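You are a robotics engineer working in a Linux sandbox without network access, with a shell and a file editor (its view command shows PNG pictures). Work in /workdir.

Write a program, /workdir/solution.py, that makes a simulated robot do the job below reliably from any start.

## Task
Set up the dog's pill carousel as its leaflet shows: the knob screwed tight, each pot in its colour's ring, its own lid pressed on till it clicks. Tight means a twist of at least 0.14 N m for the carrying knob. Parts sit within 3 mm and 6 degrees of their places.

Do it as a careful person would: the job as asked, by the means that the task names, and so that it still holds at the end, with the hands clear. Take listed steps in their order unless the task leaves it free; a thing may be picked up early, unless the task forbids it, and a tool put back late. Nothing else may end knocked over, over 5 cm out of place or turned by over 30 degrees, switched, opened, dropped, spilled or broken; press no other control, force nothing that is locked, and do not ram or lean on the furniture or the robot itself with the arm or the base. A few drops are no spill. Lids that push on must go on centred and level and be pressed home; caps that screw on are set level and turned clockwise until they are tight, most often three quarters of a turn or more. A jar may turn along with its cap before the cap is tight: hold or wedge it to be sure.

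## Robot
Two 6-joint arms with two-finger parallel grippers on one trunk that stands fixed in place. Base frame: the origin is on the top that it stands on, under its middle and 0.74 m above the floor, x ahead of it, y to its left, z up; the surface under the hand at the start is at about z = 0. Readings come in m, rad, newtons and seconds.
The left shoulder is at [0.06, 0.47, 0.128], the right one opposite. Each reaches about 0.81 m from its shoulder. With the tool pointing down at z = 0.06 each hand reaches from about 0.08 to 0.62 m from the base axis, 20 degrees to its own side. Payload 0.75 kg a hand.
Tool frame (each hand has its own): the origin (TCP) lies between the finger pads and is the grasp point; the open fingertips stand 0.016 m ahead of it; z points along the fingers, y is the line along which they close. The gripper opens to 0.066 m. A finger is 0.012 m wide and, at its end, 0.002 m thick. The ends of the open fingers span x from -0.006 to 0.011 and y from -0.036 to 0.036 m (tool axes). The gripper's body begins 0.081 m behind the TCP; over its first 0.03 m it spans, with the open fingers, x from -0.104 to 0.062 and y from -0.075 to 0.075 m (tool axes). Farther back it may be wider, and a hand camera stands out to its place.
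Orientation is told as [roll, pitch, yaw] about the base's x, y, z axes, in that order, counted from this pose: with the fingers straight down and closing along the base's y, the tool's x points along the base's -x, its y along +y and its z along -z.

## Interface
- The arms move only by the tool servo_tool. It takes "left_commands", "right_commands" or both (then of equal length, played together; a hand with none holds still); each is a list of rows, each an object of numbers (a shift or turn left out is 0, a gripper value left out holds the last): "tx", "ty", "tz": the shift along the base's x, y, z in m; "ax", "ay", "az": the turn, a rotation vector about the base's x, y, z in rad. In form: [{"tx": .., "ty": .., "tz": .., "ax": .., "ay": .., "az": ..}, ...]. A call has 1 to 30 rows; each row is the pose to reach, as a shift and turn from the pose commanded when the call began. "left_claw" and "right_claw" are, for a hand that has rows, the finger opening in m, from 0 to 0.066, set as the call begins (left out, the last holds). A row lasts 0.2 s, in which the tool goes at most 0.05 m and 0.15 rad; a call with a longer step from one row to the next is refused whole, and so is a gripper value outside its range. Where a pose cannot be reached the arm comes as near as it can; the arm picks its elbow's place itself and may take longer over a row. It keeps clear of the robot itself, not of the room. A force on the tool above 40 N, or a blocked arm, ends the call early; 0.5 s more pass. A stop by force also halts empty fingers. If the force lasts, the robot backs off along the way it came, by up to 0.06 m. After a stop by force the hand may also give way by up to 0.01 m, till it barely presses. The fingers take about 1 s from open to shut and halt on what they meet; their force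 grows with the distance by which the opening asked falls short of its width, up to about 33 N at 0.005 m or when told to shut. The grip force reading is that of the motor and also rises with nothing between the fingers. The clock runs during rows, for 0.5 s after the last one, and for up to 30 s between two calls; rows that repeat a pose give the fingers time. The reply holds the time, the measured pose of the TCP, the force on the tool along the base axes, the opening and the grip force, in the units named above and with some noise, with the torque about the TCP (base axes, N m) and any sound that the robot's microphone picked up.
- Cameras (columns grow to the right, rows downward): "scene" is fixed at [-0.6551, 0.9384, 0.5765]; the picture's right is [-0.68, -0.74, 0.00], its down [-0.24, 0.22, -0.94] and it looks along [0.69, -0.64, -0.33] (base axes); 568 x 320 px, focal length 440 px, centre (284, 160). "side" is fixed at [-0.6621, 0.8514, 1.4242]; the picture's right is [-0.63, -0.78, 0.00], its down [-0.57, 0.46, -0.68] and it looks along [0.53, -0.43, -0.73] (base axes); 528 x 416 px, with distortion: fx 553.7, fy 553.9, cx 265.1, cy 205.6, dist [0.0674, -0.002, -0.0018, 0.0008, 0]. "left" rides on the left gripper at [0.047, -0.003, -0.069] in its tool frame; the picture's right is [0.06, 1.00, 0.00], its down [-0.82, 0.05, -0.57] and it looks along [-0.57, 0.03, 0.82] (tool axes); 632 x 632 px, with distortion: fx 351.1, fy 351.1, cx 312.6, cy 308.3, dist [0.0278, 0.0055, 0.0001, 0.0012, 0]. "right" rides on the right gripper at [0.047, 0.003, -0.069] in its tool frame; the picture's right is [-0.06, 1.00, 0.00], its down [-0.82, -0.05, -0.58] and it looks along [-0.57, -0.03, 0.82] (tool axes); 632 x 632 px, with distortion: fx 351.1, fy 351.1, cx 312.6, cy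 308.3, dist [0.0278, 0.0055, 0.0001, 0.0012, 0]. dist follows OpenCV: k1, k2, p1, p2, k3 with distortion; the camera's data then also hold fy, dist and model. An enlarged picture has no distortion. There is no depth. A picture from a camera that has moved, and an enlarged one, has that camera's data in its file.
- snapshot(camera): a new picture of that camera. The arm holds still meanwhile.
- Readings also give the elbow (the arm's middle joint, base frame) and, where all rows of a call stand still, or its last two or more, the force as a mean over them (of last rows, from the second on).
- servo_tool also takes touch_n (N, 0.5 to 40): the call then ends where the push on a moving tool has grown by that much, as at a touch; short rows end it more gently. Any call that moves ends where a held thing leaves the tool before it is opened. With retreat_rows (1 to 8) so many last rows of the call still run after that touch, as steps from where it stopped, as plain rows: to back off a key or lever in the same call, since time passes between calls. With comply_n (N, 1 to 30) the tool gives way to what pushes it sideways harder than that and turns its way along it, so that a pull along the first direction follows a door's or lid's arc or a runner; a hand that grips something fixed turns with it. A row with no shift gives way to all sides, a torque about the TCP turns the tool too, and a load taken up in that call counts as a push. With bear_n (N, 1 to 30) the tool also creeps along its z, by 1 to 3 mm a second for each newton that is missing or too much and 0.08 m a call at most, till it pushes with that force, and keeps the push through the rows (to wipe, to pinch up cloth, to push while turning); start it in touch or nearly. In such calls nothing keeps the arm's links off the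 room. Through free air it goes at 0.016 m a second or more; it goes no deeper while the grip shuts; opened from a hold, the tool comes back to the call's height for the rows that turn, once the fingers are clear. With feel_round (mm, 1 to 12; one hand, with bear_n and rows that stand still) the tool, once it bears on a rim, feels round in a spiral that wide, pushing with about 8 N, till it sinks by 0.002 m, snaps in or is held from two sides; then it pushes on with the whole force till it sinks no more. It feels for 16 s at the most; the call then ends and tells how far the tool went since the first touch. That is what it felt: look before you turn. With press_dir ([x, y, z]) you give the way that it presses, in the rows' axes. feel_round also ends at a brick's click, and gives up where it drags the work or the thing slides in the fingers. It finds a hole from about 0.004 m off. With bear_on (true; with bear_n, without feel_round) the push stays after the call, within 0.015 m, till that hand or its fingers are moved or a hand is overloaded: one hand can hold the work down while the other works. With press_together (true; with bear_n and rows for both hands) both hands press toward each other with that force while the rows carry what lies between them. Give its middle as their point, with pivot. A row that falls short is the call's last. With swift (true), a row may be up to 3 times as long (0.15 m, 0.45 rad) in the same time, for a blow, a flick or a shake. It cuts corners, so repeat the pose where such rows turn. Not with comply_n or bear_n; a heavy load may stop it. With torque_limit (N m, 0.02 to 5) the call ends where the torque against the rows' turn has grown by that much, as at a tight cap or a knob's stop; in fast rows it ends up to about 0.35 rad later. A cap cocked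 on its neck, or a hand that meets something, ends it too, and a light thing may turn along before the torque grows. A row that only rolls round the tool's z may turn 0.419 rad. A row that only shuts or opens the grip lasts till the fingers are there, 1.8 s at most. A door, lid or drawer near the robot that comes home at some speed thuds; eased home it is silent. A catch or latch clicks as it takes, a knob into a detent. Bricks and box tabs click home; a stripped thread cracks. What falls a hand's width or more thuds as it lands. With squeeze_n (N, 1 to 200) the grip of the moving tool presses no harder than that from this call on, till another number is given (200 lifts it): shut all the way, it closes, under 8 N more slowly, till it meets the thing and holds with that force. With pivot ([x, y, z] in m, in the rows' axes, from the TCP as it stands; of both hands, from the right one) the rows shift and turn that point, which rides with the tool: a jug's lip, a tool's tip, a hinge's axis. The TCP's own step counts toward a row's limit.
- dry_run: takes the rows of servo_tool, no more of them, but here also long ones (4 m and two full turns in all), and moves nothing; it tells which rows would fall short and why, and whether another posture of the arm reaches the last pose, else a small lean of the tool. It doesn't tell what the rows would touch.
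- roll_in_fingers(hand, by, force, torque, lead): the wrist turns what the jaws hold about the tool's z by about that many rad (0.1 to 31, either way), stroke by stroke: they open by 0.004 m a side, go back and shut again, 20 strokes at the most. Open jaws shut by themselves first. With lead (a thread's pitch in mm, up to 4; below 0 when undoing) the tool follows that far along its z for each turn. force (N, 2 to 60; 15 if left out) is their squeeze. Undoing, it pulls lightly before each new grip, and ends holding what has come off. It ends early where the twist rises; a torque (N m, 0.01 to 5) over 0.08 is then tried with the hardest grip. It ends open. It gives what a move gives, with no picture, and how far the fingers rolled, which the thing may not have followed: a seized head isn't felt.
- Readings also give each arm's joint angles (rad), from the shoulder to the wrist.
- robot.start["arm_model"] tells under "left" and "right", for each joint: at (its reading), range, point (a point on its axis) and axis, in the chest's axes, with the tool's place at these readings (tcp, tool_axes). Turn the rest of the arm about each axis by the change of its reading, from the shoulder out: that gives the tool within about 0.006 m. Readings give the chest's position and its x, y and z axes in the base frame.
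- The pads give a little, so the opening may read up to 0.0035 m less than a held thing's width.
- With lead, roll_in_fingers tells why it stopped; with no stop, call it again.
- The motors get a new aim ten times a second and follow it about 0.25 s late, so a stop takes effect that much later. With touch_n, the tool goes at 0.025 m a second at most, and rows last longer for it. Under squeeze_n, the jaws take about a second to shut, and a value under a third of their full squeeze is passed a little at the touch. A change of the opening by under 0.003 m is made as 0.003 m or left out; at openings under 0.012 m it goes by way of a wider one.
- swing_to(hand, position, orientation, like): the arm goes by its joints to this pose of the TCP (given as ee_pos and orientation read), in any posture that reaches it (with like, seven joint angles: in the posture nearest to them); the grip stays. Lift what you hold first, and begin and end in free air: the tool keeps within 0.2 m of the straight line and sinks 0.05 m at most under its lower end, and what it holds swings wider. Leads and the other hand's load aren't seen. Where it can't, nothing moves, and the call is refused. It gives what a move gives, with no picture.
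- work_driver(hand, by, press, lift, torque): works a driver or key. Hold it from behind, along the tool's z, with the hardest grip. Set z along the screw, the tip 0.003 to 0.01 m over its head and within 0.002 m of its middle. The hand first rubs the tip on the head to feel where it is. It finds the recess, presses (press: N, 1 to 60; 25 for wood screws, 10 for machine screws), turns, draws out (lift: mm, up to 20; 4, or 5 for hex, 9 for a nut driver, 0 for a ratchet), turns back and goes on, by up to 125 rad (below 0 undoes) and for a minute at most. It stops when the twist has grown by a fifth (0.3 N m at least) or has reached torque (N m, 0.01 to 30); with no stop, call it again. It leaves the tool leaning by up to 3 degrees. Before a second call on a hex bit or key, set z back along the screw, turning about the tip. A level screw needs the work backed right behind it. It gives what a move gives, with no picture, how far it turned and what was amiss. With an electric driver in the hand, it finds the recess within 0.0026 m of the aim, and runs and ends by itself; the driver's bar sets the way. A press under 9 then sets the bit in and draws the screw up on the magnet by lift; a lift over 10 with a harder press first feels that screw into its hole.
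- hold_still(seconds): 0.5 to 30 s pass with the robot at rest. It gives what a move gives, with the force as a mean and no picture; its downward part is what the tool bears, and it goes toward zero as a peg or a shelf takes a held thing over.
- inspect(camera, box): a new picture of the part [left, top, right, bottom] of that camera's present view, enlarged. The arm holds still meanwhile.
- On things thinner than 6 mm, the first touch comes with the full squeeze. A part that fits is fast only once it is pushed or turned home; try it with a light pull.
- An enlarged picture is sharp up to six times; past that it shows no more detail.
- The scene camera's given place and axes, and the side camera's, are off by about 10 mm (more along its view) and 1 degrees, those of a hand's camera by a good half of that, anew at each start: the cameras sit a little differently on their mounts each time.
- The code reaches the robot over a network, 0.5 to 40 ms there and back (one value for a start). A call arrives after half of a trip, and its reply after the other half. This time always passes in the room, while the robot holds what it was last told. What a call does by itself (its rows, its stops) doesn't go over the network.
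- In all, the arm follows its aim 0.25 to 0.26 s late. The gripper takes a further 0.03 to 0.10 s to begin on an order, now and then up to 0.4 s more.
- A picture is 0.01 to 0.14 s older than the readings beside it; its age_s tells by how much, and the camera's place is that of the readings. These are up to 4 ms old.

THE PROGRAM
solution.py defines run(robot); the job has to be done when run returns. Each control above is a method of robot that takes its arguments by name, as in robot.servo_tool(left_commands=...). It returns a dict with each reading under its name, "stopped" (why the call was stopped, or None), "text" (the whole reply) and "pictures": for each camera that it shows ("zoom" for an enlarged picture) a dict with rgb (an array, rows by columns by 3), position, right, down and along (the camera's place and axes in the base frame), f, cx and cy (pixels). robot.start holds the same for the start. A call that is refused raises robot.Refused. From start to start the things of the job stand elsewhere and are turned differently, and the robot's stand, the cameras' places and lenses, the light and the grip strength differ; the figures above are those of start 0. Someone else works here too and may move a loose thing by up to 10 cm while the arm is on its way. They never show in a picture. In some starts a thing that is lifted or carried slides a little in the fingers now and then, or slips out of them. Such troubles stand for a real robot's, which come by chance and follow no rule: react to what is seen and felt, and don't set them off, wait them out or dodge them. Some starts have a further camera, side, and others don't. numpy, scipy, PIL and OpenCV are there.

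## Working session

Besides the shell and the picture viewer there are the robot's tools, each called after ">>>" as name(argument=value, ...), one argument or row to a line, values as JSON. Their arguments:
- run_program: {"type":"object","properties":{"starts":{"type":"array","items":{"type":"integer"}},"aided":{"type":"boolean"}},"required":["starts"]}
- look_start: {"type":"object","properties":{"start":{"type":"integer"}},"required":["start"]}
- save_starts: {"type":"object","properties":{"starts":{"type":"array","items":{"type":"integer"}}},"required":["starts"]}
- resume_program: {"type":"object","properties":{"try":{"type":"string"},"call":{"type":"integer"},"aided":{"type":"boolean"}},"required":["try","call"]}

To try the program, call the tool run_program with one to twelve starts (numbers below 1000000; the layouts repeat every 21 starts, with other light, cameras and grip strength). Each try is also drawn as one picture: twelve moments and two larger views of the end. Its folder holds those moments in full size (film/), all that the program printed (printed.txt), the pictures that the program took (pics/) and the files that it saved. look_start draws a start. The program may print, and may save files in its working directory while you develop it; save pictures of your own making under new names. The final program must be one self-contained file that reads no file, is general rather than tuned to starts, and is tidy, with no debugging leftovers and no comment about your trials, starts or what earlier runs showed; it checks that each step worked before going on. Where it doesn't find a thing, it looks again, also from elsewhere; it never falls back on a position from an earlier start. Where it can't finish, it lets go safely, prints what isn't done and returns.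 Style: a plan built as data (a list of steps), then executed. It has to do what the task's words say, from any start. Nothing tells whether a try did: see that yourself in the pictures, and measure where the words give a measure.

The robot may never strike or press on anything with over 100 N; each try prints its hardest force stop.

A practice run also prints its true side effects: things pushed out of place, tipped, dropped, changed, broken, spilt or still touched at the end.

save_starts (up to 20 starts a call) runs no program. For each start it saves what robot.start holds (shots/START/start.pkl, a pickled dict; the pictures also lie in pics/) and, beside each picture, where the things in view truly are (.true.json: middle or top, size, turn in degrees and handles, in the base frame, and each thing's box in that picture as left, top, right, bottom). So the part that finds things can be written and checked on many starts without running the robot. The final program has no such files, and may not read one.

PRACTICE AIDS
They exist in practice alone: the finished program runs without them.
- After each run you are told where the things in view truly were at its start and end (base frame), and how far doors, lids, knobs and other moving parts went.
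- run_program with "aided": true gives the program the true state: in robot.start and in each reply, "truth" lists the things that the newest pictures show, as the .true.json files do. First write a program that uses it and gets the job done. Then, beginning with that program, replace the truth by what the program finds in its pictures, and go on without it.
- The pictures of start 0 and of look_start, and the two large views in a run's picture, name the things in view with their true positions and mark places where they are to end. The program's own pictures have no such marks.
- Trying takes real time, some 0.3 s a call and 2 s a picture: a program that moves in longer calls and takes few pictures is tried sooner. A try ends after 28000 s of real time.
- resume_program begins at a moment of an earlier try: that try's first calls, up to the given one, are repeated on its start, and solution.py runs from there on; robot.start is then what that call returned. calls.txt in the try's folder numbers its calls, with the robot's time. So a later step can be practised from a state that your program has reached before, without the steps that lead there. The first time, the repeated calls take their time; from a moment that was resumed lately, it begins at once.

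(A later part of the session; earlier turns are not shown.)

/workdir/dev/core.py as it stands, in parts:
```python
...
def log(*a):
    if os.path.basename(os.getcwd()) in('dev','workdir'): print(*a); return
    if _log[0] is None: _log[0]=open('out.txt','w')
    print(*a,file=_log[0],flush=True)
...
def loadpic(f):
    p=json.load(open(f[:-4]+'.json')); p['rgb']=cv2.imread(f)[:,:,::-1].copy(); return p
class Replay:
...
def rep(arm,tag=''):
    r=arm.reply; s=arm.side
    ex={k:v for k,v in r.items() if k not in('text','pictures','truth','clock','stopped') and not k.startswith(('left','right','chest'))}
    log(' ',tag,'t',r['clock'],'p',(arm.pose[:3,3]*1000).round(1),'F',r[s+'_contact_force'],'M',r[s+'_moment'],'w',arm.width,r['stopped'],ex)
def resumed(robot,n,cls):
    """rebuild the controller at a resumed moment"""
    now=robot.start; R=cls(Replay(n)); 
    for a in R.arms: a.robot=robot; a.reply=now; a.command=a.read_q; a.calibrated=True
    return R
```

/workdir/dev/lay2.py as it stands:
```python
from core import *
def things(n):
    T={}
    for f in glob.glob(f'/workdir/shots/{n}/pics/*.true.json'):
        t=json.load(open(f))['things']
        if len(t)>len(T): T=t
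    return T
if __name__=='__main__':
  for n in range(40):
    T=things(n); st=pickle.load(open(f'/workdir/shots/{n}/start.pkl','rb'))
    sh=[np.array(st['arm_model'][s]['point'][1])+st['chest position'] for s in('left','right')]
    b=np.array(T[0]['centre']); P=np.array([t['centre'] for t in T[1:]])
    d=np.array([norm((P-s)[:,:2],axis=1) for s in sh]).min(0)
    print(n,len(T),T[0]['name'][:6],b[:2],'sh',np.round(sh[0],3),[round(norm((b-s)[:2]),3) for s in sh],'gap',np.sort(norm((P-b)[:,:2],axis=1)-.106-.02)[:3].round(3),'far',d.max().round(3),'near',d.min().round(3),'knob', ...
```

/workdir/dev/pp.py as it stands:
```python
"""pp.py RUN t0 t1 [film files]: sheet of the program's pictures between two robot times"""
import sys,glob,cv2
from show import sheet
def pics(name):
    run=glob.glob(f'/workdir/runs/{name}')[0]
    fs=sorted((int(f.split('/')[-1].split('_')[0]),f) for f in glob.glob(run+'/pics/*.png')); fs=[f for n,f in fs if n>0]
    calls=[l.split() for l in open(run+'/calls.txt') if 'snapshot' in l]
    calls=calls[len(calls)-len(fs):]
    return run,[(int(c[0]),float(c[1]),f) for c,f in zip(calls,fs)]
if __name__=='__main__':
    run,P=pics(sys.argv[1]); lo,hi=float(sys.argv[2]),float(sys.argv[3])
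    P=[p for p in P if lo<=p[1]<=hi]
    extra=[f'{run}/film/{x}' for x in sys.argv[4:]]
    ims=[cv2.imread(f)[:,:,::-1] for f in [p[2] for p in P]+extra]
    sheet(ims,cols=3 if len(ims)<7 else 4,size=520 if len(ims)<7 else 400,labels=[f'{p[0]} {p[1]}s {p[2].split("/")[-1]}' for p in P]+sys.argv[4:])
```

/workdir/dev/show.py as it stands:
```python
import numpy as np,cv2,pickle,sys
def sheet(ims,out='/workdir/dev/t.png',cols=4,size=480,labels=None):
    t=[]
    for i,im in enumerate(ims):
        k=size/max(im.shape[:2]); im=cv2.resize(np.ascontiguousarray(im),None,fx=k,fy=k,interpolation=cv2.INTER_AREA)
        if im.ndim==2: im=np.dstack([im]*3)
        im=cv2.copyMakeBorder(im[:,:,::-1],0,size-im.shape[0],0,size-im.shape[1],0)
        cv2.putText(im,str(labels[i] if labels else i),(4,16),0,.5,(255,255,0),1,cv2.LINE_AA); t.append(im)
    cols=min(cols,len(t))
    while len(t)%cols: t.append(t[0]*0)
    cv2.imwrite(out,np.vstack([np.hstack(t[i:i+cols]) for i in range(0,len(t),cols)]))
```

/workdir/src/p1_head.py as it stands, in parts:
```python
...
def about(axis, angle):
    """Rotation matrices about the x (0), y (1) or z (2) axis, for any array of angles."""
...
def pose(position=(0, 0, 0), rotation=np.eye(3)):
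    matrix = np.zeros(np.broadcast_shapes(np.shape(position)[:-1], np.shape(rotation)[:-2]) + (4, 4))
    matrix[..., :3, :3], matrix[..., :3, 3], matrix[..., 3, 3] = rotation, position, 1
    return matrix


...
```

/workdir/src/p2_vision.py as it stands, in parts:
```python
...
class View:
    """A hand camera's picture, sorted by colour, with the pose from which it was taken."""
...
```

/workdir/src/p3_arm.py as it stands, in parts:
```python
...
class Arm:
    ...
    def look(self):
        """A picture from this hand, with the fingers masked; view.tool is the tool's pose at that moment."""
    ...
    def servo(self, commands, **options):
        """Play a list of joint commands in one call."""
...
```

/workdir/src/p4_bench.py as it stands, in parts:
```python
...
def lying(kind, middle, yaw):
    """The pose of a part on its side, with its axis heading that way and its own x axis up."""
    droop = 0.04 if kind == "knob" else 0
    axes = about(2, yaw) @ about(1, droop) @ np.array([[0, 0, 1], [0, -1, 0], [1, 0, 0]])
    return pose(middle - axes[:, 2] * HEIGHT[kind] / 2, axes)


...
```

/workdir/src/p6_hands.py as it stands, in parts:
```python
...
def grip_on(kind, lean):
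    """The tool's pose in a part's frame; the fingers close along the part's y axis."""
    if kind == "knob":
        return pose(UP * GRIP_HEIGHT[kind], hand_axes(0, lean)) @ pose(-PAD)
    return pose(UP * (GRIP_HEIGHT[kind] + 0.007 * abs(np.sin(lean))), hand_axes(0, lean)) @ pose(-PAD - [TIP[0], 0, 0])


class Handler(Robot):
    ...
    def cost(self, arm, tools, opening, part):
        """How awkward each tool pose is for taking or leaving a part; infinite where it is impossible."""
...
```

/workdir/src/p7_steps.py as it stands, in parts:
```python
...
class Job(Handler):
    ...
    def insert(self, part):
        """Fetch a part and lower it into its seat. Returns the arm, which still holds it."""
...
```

```bash
cd /workdir/dev; cut -c1-200 ../runs/019_start3/out.txt | grep -A9 'orange lid direct' | head -60; grep TROUBLE ../runs/019_start3/out.txt | tail -6; python - <<'EOF'
from core import *
from pp import pics
from show import sheet
run,P=pics('019_start3')
ts=[float(l.split()[-1]) for l in open(run+'/out.txt') if 'slipped' in l]
ims=[]
for t in ts[:4]:
    f=[p for p in P if p[1]<=t+.01][-1][2]; p=loadpic(f); v=View(p); ims+=[p['rgb'][100:400,160:460],(v.masks['orange']*255+v.masks['table']*80)[100:400,160:460]]
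sheet(ims,cols=4,size=400)
EOF
```

```text
the orange lid direct right 0.36 inf lean 0.0 at [ 0.488 -0.095  0.006] to [ 0.367 -0.115  0.064] q [[0.72, 1.12, 0.6, -0.0, 1.42, -0.33], [0.86, 0.67, 1.26, -0.0, 1.22, -0.9]] t 1010.5
  refit 0.51 129 [1.8 0.3 1.  0.2 0.2 0. ]
  refit 0.6 169 [-0.3  0.1  0.1  1.7  0.9 -0. ]
  at grip [ 0.4 -0.3 -3.1 -0.9  3.9  1.2]
  refit 0.65 124 [-0.4  0.2 -0.1  1.1  0.5 -0. ]
  held 0.89 0.87 124 [ 0.  -0.   0.   3.   2.2  0. ] 0.0408
  held 0.2 0.35 87 [ 0.3  0.7 -1.4 -1.   0.3  0. ] 0.0408
TROUBLE press the orange lid on the orange lid has slipped 1029.9
  held 0.87 0.87 124 [ 0.1  0.  -0.1  4.1 -4.  -0. ] 0.0408
  down [-0.8  0.1 -0.2 -1.1 -2.  -0.1] [0.3, -1.0, 11.7]
--
the orange lid direct right 0.35 inf lean 0.0 at [ 0.26  -0.239  0.006] to [ 0.367 -0.115  0.064] q [[0.86, 0.29, 2.02, 0.0, 0.83, -0.02], [0.86, 0.66, 1.27, 0.0, 1.21, -0.91]] t 1045.4
  refit 0.66 129 [-0.2  0.4  0.4 -0.1  0.  -0. ]
  refit 0.84 167 [ 0.2 -0.1  0.1  1.1  0.  -0. ]
  at grip [ 0.1  0.2 -0.2  3.4 -3.7 -5.1]
  refit 0.88 119 [-1.3  0.9 -0.2  0.7  0.2 -0. ]
  held 0.92 0.92 119 [ 0.   0.  -0.   3.5  0.1 -0. ] 0.0408
  held 0.11 0.2 79 [  0.1   0.7  -1.4   0.5 -27.7   0. ] 0.0408
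TROUBLE press the orange lid on the orange lid has slipped 1057.0
  held 0.89 0.86 119 [ 0.   0.  -0.   3.7 -9.3 -0. ] 0.0408
  down [-0.6 -0.6 -0.1  0.3 -1.2  6.9] [-0.7, -0.8, 12.9]
--
the orange lid direct right 0.35 inf lean 0.0 at [ 0.321 -0.24   0.006] to [ 0.367 -0.115  0.064] q [[0.72, 0.4, 1.86, 0.0, 0.88, 0.03], [0.86, 0.66, 1.26, 0.0, 1.21, -0.9]] t 1071.3
  refit 0.59 130 [ 0.1  0.4  0.7  0.1 -0.  -0. ]
  refit 0.85 169 [ 0.1  0.1 -0.2  0.3 -0.   0. ]
  at grip [ 0.7 -0.1  0.4 -2.4 -3.1  1.8]
  refit 0.92 119 [ 0.1 -0.7  0.2  0.6 -0.   0. ]
  held 0.92 0.87 118 [-0.   0.   0.   3.  -1.1 -0. ] 0.0408
  held 0.22 0.34 81 [  0.1   0.8  -1.3  -0.8 -33.4   0. ] 0.0408
TROUBLE press the orange lid on the orange lid has slipped 1083.4
  held 0.92 0.88 119 [ 0.1  0.1 -0.1  3.1 -9.9 -0. ] 0.0408
  down [-1.1 -0.3 -0.3 -1.2 -4.5 -1.2] [-0.2, -1.2, 8.6]
--
the orange lid direct right 0.35 inf lean 0.0 at [ 0.321 -0.239  0.006] to [ 0.367 -0.115  0.064] q [[0.72, 0.4, 1.86, 0.0, 0.88, 0.02], [0.86, 0.66, 1.27, 0.0, 1.21, -0.91]] t 1097.5
  refit 0.68 127 [-0.2  0.8  0.5 -0.1 -0.2  0. ]
  refit 0.91 171 [ 0.3  0.2 -0.1  0.8 -0.3 -0. ]
  at grip [-0.7  0.6  0.3 -1.9  1.5  5.5]
  refit 0.89 120 [-1.   0.7  0.1  0.9 -0.3  0. ]
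  held 0.91 0.9 120 [ 0.1  0.  -0.   2.9 -7.3 -0. ] 0.0408
  held 0.16 0.25 82 [  0.7   1.1  -2.1  -0.4 -21.6  -0. ] 0.0408
TROUBLE press the orange lid on the orange lid has slipped 1109.6
  held 0.92 0.92 120 [  0.1   0.   -0.1   2.7 -16.1  -0. ] 0.0408
  down [-0.2 -0.2 -0.2  1.  -1.8  3.8] [-2.0, -1.5, 12.7]
--
the orange lid direct right 0.35 inf lean 0.0 at [ 0.32  -0.24   0.006] to [ 0.367 -0.115  0.064] q [[0.72, 0.4, 1.86, 0.0, 0.88, 0.02], [0.86, 0.66, 1.27, 0.0, 1.21, -0.91]] t 1123.9
  refit 0.62 130 [-0.   0.5  0.4 -0.  -0.1 -0. ]
  refit 0.87 167 [0.1 0.2 0.3 1.1 0.4 0. ]
  at grip [ 0.5 -0.5  0.3  3.9  2.3  1.1]
  refit 0.85 122 [-0.1 -0.1  0.1  0.6  0.  -0. ]
  held 0.87 0.85 122 [ 0.   0.  -0.   2.5 -3.3  0. ] 0.0408
  held 0.05 0.3 83 [  0.1   0.4  -4.3  -0.6 -17.    0. ] 0.0406
  SLID
  base 0.67 479 [-0.5  0.1 -0.  -0.7  1.  -2.3]
  over [ 0.7  0.8 20.9]
TROUBLE seat the yellow pot the yellow pot does not go in 726.6
TROUBLE seat the yellow pot the yellow pot does not go in 801.3
TROUBLE press the orange lid on the orange lid has slipped 1029.9
TROUBLE press the orange lid on the orange lid has slipped 1057.0
TROUBLE press the orange lid on the orange lid has slipped 1083.4
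TROUBLE press the orange lid on the orange lid has slipped 1109.6
```

View /workdir/dev/t.png

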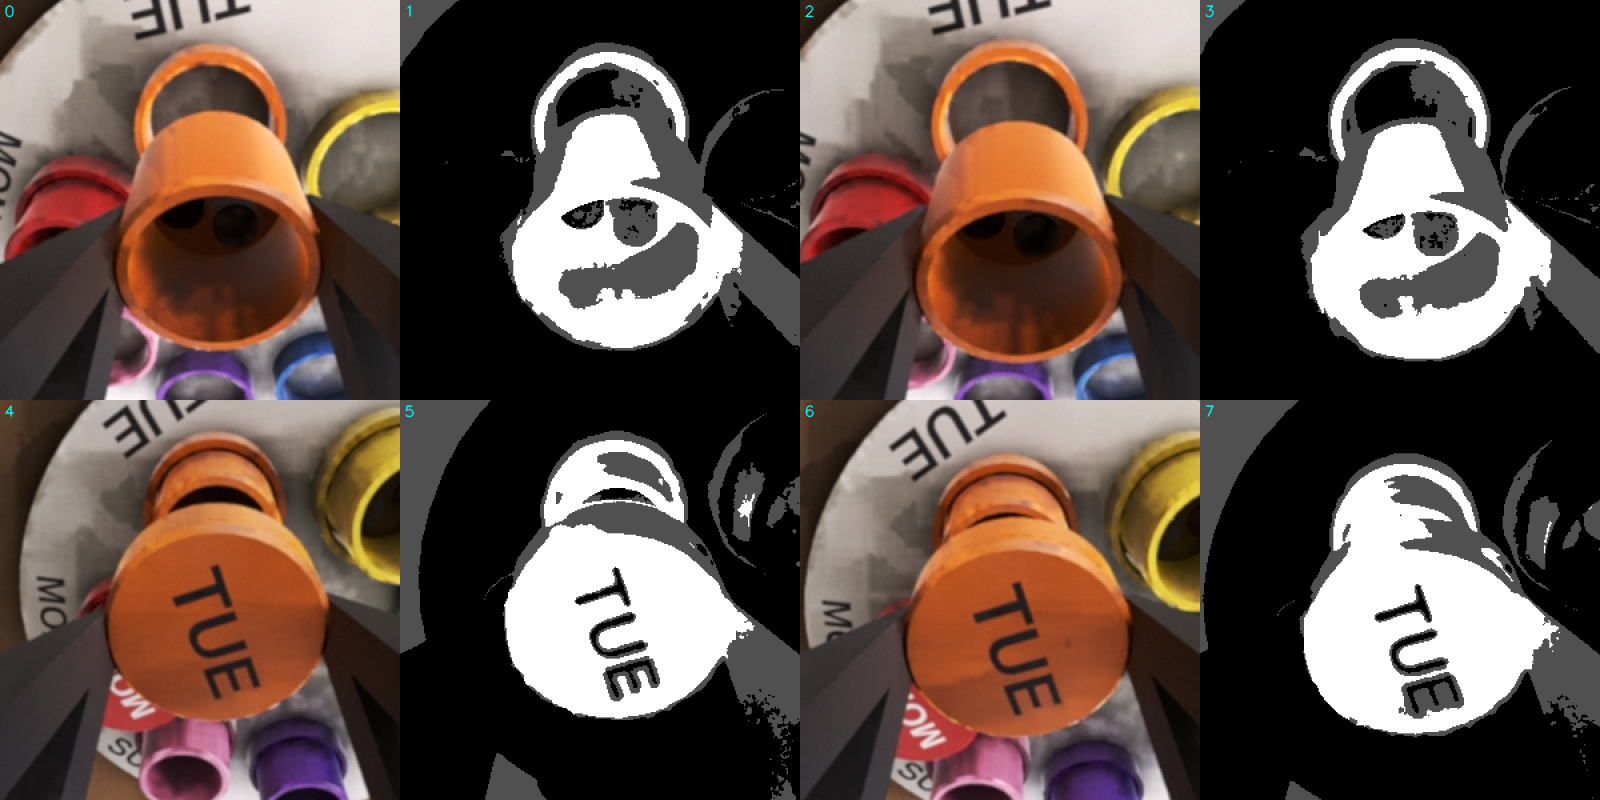

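```bash
cd /workdir; awk '$2>238 && $2<268' runs/019_start3/calls.txt | tr '\n' ';'; cat > solution.py <<'EOF'
import sys; sys.path.insert(0,'/workdir/dev')
from core import *
def run(robot):
    R=resumed(robot,3,Job); arm=R.arms[1]
    rep(arm,'start')
    arm.servo([arm.command]*4,bear_n=12,feel_round=4,press_dir=[0,0,-1]); rep(arm,'feel'); log(arm.reply['text'])
    arm.look()
EOF
```

```text
106 238.3 s servo_tool;107 238.3 s snapshot;108 239.2 s servo_tool;109 240.2 s servo_tool;110 241.1 s servo_tool;111 242.0 s servo_tool;112 243.7 s servo_tool;113 243.7 s snapshot;114 245.1 s servo_tool;115 245.1 s snapshot;116 249.5 s servo_tool;117 249.5 s snapshot;118 250.6 s servo_tool;119 251.5 s servo_tool;120 251.5 s snapshot;121 252.6 s servo_tool;122 253.5 s servo_tool;123 254.4 s servo_tool;124 255.3 s servo_tool;125 256.2 s servo_tool;126 257.5 s servo_tool;127 258.6 s servo_tool;128 259.6 s servo_tool;129 259.6 s snapshot;130 260.6 s servo_tool;131 261.5 s servo_tool;132 262.4 s servo_tool;133 263.4 s servo_tool;134 264.7 s servo_tool;135 265.8 s servo_tool;136 266.9 s servo_tool;137 266.9 s snapshot;138 267.9 s servo_tool;
```

>>> resume_program(
  try="019_start3",
  call=126,
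)

```text
start 3: the program ran to its end; ended at 264 s after 2 calls; force stops 0; side effects: pill pot red is still touched; picture: runs/020_start3/film.png
truly, at the start (base frame, m): pill carousel base middle [0.328, -0.071, 0.016], turned -88.0 degrees; day pot middle [0.125, 0.041, 0.017], turned 62.0 degrees; day pot middle [0.495, 0.204, 0.017], turned 25.0 degrees; day pot middle [0.354, 0.329, 0.017], turned -11.0 degrees; day pot middle [0.398, 0.212, 0.017], turned -47.0 degrees; day pot middle [0.224, 0.247, 0.017], turned 96.0 degrees; day pot middle [0.34, 0.124, 0.017], turned -87.0 degrees; day pot middle [0.423, 0.099, 0.017], turned -19.0 degrees; day lid middle [0.278, -0.304, 0.006], turned -177.0 degrees; day lid middle [0.488, -0.096, 0.006], turned 76.0 degrees; day lid middle [0.484, -0.32, 0.006], turned 155.0 degrees; day lid middle [0.464, -0.428, 0.006], turned 33.0 degrees; day lid middle [0.082, -0.286, 0.006], turned 142.0 degrees; day lid middle [0.136, -0.141, 0.006], turned -112.0 degrees; day lid middle [0.405, -0.283, 0.006], turned -51.0 degrees; carrying knob middle [0.216, -0.526, 0.017], turned 129.0 degrees
truly, at the end (base frame, m): pill carousel base middle [0.328, -0.071, 0.016], turned -88.0 degrees; day pot middle [0.389, -0.07, 0.037], turned 154.0 degrees; day pot middle [0.495, 0.204, 0.017], turned 25.0 degrees; day pot middle [0.354, 0.329, 0.017], turned -11.0 degrees; day pot middle [0.398, 0.212, 0.017], turned -47.0 degrees; day pot middle [0.224, 0.247, 0.017], turned 96.0 degrees; day pot middle [0.34, 0.124, 0.017], turned -87.0 degrees; day pot middle [0.423, 0.099, 0.017], turned -19.0 degrees; day lid middle [0.278, -0.304, 0.006], turned -177.0 degrees; day lid middle [0.488, -0.096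, 0.006], turned 76.0 degrees; day lid middle [0.484, -0.32, 0.006], turned 155.0 degrees; day lid middle [0.464, -0.428, 0.006], turned 33.0 degrees; day lid middle [0.082, -0.286, 0.006], turned 142.0 degrees; day lid middle [0.136, -0.141, 0.006], turned -112.0 degrees; day lid middle [0.405, -0.283, 0.006], turned -51.0 degrees; carrying knob middle [0.216, -0.526, 0.017], turned 129.0 degrees
```

```bash
cd /workdir; cat runs/020_start3/out.txt | cut -c1-600
```

```text
  start t 257.5 p [387.2 -67.3  60. ] F [-0.5, 1.8, 5.6] M [0.05, 0.1, -0.07] w 0.0341 None {'arm_model': {'left': {'at': [1.10549, 0.60615, 0.0, 0.72274, 0.00157, 1.83556, 1.09781], 'range': [[-3.05433, 3.05433], [-1.81514, 1.22173], [0.0, 0.0], [0.03491, 3.10669], [-3.05433, 3.05433], [-1.8326, 2.19911], [-3.05433, 3.05433]], 'point': [[0.06, 0.47, -0.048], [0.06, 0.47, 0.0], [0.06, 0.47, 0.0], [0.1586, 0.2735, 0.2127], [0.2458, 0.1, 0.2605], [0.2893, 0.0132, 0.2845], [0.2881, 0.0153, 0.1798]], 'axis': [[0.0, 0.0, -1.0], [0.8937, 0.4487, 0.0], [0.0, 0.0, 0.0], [0.8937, 0.4487, 0.0], [-0.4356
  !! right 263.7 None stopped in row 4 (right hand): it sank and bears again, or is held from two sides; the commanded pose is now the measured one
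  feel t 263.7 p [386.6 -70.7  47.8] F [0.9, 1.9, 2.4] M [-0.08, -0.05, -0.02] w 0.0341 stopped in row 4 (right hand): it sank and bears again, or is held from two sides; the commanded pose is now the measured one {'the right tool went since the first touch': [-0.0006, -0.0034, -0.012], 'stopped in row 4 (right hand)': 'it sank and bears again, or is held from two sides; the commanded pose is now the measured one'}
clock: 263.7
left_ee_pos: [0.3107, 0.4714, 0.2302]
left_orientation: [0.025, 0.024, 0.033]
left_contact_force: [-0.6, 1.2, 0.0]
left_mean force: [-0.52, 0.09, -0.07]
left_moment: [0.01, -0.04, 0.0]
left_grip_width: 0.066
left_gripper_force: 0.0
left_joint angles: [0.014, -0.34, 0.0, 1.915, -0.023, 1.595, 0.045]
left_elbow: [0.0159, 0.4711, 0.4309]
right_ee_pos: [0.3875, -0.0696, 0.0492]
right_orientation: [0.007, 0.054, 2.992]
right_contact_force: [0.9, 1.9, 2.4]
right_mean force: [0.88, 1.02, 8.07]
right_moment: [-0.08, -0.05, -0.02]
right_grip_width: 0.0341
right_gripper_force: 31.9
right_joint angles: [0.904, 0.634, 0.0, 1.227, -0.054, 1.26, -2.072]
right_elbow: [0.1991, -0.293, 0.3348]
right joints allow a turn about the tool's z of: [5.061, -0.873]
the right tool went since the first touch: [-0.0006, -0.0034, -0.012]
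chest position: [0.0, 0.0, 0.128]
chest axes: [[1.0, 0.0, 0.0], [0.0, 1.0, 0.0], [0.0, 0.0, 1.0]]
stopped in row 4 (right hand): it sank and bears again, or is held from two sides; the commanded pose is now the measured one
```

```bash
cd /workdir; grep '^calib' runs/019_start0/out.txt | cut -c1-150; grep '^calib' runs/019_start3/out.txt | cut -c1-150; cd dev; cat > k3.py <<'EOF'
from core import *
from lay2 import things
def world(n):
    R=Job(Replay(n)); T=things(n); B=R.bench
    B.base=pose(np.array(T[0]['centre'])*[1,1,0],about(2,np.radians(T[0]['yaw']))); B.backdrop[:]=0.66
    for p,t in zip(B.parts.values(),T[1:]):
        p.pose=pose(np.array(t['centre'])*[1,1,0]) if p.kind!='knob' else None
    return R,T
if __name__=='__main__':
  R,T=world(3); B=R.bench; k=B.parts['knob','grey']; arm=R.arms[1]
  for yaw in np.arange(0,6.28,.39):
    k.pose=lying('knob',np.array(T[-1]['centre']),yaw)
    out=[]
    for lean,pen in RIGHTING_LEANS:
        picks=k.pose@SPINS[::18]@grip_on('knob',lean); out.append(R.cost(arm,picks,OPEN,k).min())
    print(round(yaw,2),np.round(out,1))
EOF
python k3.py
```

```text
calib left 0.71 0.02 [ 0.254  -0.1433] [-1.6  -0.    1.5   0.02  1.96 -0.  ]
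calib left 0.65 0.06 [ 0.2539 -0.1472] [-1.18  0.44  1.56 -0.41  0.38 -2.58]
calib left 0.65 0.11 [ 0.2538 -0.1481] [-1.38  0.47  1.5   0.58  0.47  2.36]
calib left 0.73 0.23 [ 0.2537 -0.1493] [-1.46  1.14  0.34  0.35  1.48 -1.1 ]
calib left 0.58 0.23 [ 0.2172 -0.0898] [-0.92  0.81  0.96 -0.59  1.19  1.34]
calib left 0.74 0.23 [ 0.217  -0.0898] [-1.57  0.04  1.86  0.43  0.74 -0.77]
calib left 0.71 0.33 [ 0.2171 -0.0901] [-1.48  0.91  0.26  0.36  1.78  2.12]
calib left 0.61 0.33 [ 0.2171 -0.0901] [-0.98  0.61  0.88 -0.54  1.4  -1.98]
calib left 0.62 0.34 [ 0.2171 -0.0901] [-0.9   0.15  1.74 -0.57  0.9   1.12]
calib right 0.76 0.03 [ 0.216  -0.0807] [ 0.96  0.28  1.11  0.01  1.85 -0.  ]
calib right 0.74 0.13 [ 0.2123 -0.0876] [ 0.98 -0.03  2.33  1.38  0.31  1.45]
calib right 0.76 0.22 [ 0.2128 -0.0905] [ 1.38 -0.35  2.38 -0.65  0.41 -2.29]
calib right 0.85 0.57 [ 0.2126 -0.0905] [ 1.95 -0.27  2.12 -0.63  1.18  1.46]
calib right 0.73 0.53 [ 0.2126 -0.0906] [ 0.41 -0.24  2.08  0.61  1.21 -1.53]
calib right 0.74 0.8 [ 0.2127 -0.0904] [ 1.36  1.14  0.43 -0.24  2.12  2.67]
calib right 0.76 0.77 [ 0.2127 -0.0904] [ 0.96 -0.31  1.92  0.28  0.99  2.61]
calib right 0.51 0.77 [ 0.2127 -0.0905] [ 0.78  0.92  0.39  0.33  2.11 -2.23]
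calib right 0.76 0.83 [ 0.2127 -0.0905] [ 1.62  0.39  1.67 -0.65  1.2  -1.24]
calib left 0.66 0.01 [ 0.3302 -0.07  ] [-1.11  0.81  0.54 -0.02  1.84 -1.1 ]
calib left 0.75 0.15 [ 0.3224 -0.0754] [-1.14  0.34  1.73  0.23  0.31  2.9 ]
calib left 0.71 0.2 [ 0.3217 -0.0749] [-0.95  0.36  1.69 -0.77  0.46 -2.1 ]
calib left 0.73 0.36 [ 0.3223 -0.0752] [-1.16  1.01  0.52  0.09  1.44  2.66]
calib left 0.73 0.43 [ 0.322 -0.075] [-1.47  0.24  1.63  0.53  0.9  -1.03]
calib left 0.69 0.75 [ 0.3217 -0.0748] [-0.68  0.37  1.47 -0.59  1.07  1.29]
calib left 0.77 0.79 [ 0.3217 -0.0748] [-1.5   0.63  1.28  0.85  1.05  1.61]
calib left 0.72 0.79 [ 0.3217 -0.0748] [-1.07  0.73  1.06 -0.14  0.97 -2.75]
calib left 0.73 0.78 [ 0.3217 -0.0747] [-1.6   0.94  0.51  0.8   1.68  1.63]
calib right 0.74 0.05 [ 0.3305 -0.0633] [ 0.34  0.08  1.27  0.04  1.88 -0.01]
calib right 0.79 0.08 [ 0.3256 -0.0671] [ 0.91 -0.03  2.13  0.37  0.27  2.67]
calib right 0.81 0.1 [ 0.325  -0.0673] [ 1.25 -0.01  2.12 -0.93  0.49 -1.86]
calib right 0.81 0.26 [ 0.3253 -0.0663] [ 1.41  1.04  0.52 -0.53  1.88  2.02]
calib right 0.67 0.34 [ 0.3246 -0.0664] [ 0.95  1.    0.56  0.05  1.79 -2.88]
calib right 0.82 0.4 [ 0.3245 -0.0665] [ 1.42  0.11  1.58 -0.36  1.25  1.15]
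calib right 0.66 0.52 [ 0.3246 -0.0666] [0.44 0.88 0.6  0.76 1.95 1.33]
calib right 0.75 0.62 [ 0.3247 -0.0665] [ 0.67  0.05  2.01  0.63  0.7  -1.14]
calib right 0.73 0.68 [ 0.3247 -0.0667] [0.39 0.18 1.66 0.83 1.24 1.52]
0.0 [inf inf inf inf inf inf inf 0.3 inf 0.  inf 0.  inf 0.  inf 0. ]
0.39 [inf inf 0.3 inf 0.2 inf 0.2 0.3 0.2 0.  0.2 0.  0.2 0.  0.1 0. ]
0.78 [1.2 inf 0.3 inf 0.2 inf 0.2 0.3 0.1 0.  0.1 0.  0.1 0.  0.1 0. ]
1.17 [1.2 inf 0.3 inf 0.2 inf 0.1 0.4 0.1 0.  0.1 0.  0.1 0.  0.1 0. ]
1.56 [2.6 inf 1.3 inf 0.6 inf 0.6 0.3 0.5 0.3 0.4 0.4 0.4 0.4 0.4 0.3]
1.95 [inf inf inf inf inf inf inf inf inf inf inf inf inf inf inf inf]
2.34 [inf inf inf inf inf inf inf inf inf inf inf inf inf inf inf inf]
2.73 [inf inf inf inf inf inf inf inf inf inf inf inf inf inf inf inf]
3.12 [inf inf inf inf inf inf inf inf inf inf inf inf inf inf inf inf]
3.51 [inf inf inf inf inf inf inf inf inf inf inf inf inf inf inf inf]
3.9 [inf inf inf inf inf inf 3.1 1.7 2.1 1.5 1.8 1.5 1.8 1.5 1.7 1.4]
4.29 [1.2 inf 0.3 inf 0.1 inf 0.1 0.3 0.1 0.  0.1 0.  0.1 0.  0.1 0. ]
4.68 [1.2 inf 0.3 inf 0.2 inf 0.2 0.3 0.1 0.  0.1 0.  0.1 0.  0.1 0. ]
5.07 [1.2 inf 0.3 inf 0.2 inf 0.2 0.3 0.2 0.  0.2 0.  0.1 0.  0.1 0. ]
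5.46 [inf inf inf inf inf inf inf 0.3 inf 0.  0.2 0.  0.2 0.  0.2 0. ]
5.85 [inf inf inf inf inf inf inf 0.3 inf 0.  inf 0.  inf 0.  inf 0. ]
6.24 [inf inf inf inf inf inf inf 0.3 inf 0.  inf 0.  inf 0.  inf 0. ]
```

```bash
cd /workdir; ls; ls src dev runs; wc -l src/*.py; cat solution.py
```

```text
dev
pics
runs
shots
solution.py
src
start0
dev:
__pycache__
cache_a1fb8993.pkl
coll.py
colstat.py
core.py
fitbase0.py
k3.py
kin0.py
knob_state.pkl
lay2.py
layouts.png
layouts.py
lib0.py
m_left.png
m_right.png
m_scene.png
m_side.png
model0.py
mont.py
parts0.py
poses0.pkl
poses0.py
pp.py
show.py
stiff0.py
stiff1.py
t.png
testcal.py
vis0.py

runs:
003_start0
004_start0
005_start12
005_start5
005_start7
005_start8
006_start7
007_start7
008_start0
008_start18
009_start3
010_start3
011_start0
012_start0
013_start0
014_start0
015_start0
016_start0
017_start0
018_start0
019_start0
019_start3
020_start3

src:
p1_head.py
p2_vision.py
p3_arm.py
p4_bench.py
p5_job.py
p6_hands.py
p7_steps.py
  213 src/p1_head.py
  216 src/p2_vision.py
  254 src/p3_arm.py
  155 src/p4_bench.py
  195 src/p5_job.py
  189 src/p6_hands.py
  224 src/p7_steps.py
 1446 total
import sys; sys.path.insert(0,'/workdir/dev')
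from core import *
def run(robot):
    R=resumed(robot,3,Job); arm=R.arms[1]
    rep(arm,'start')
    arm.servo([arm.command]*4,bear_n=12,feel_round=4,press_dir=[0,0,-1]); rep(arm,'feel'); log(arm.reply['text'])
    arm.look()
```

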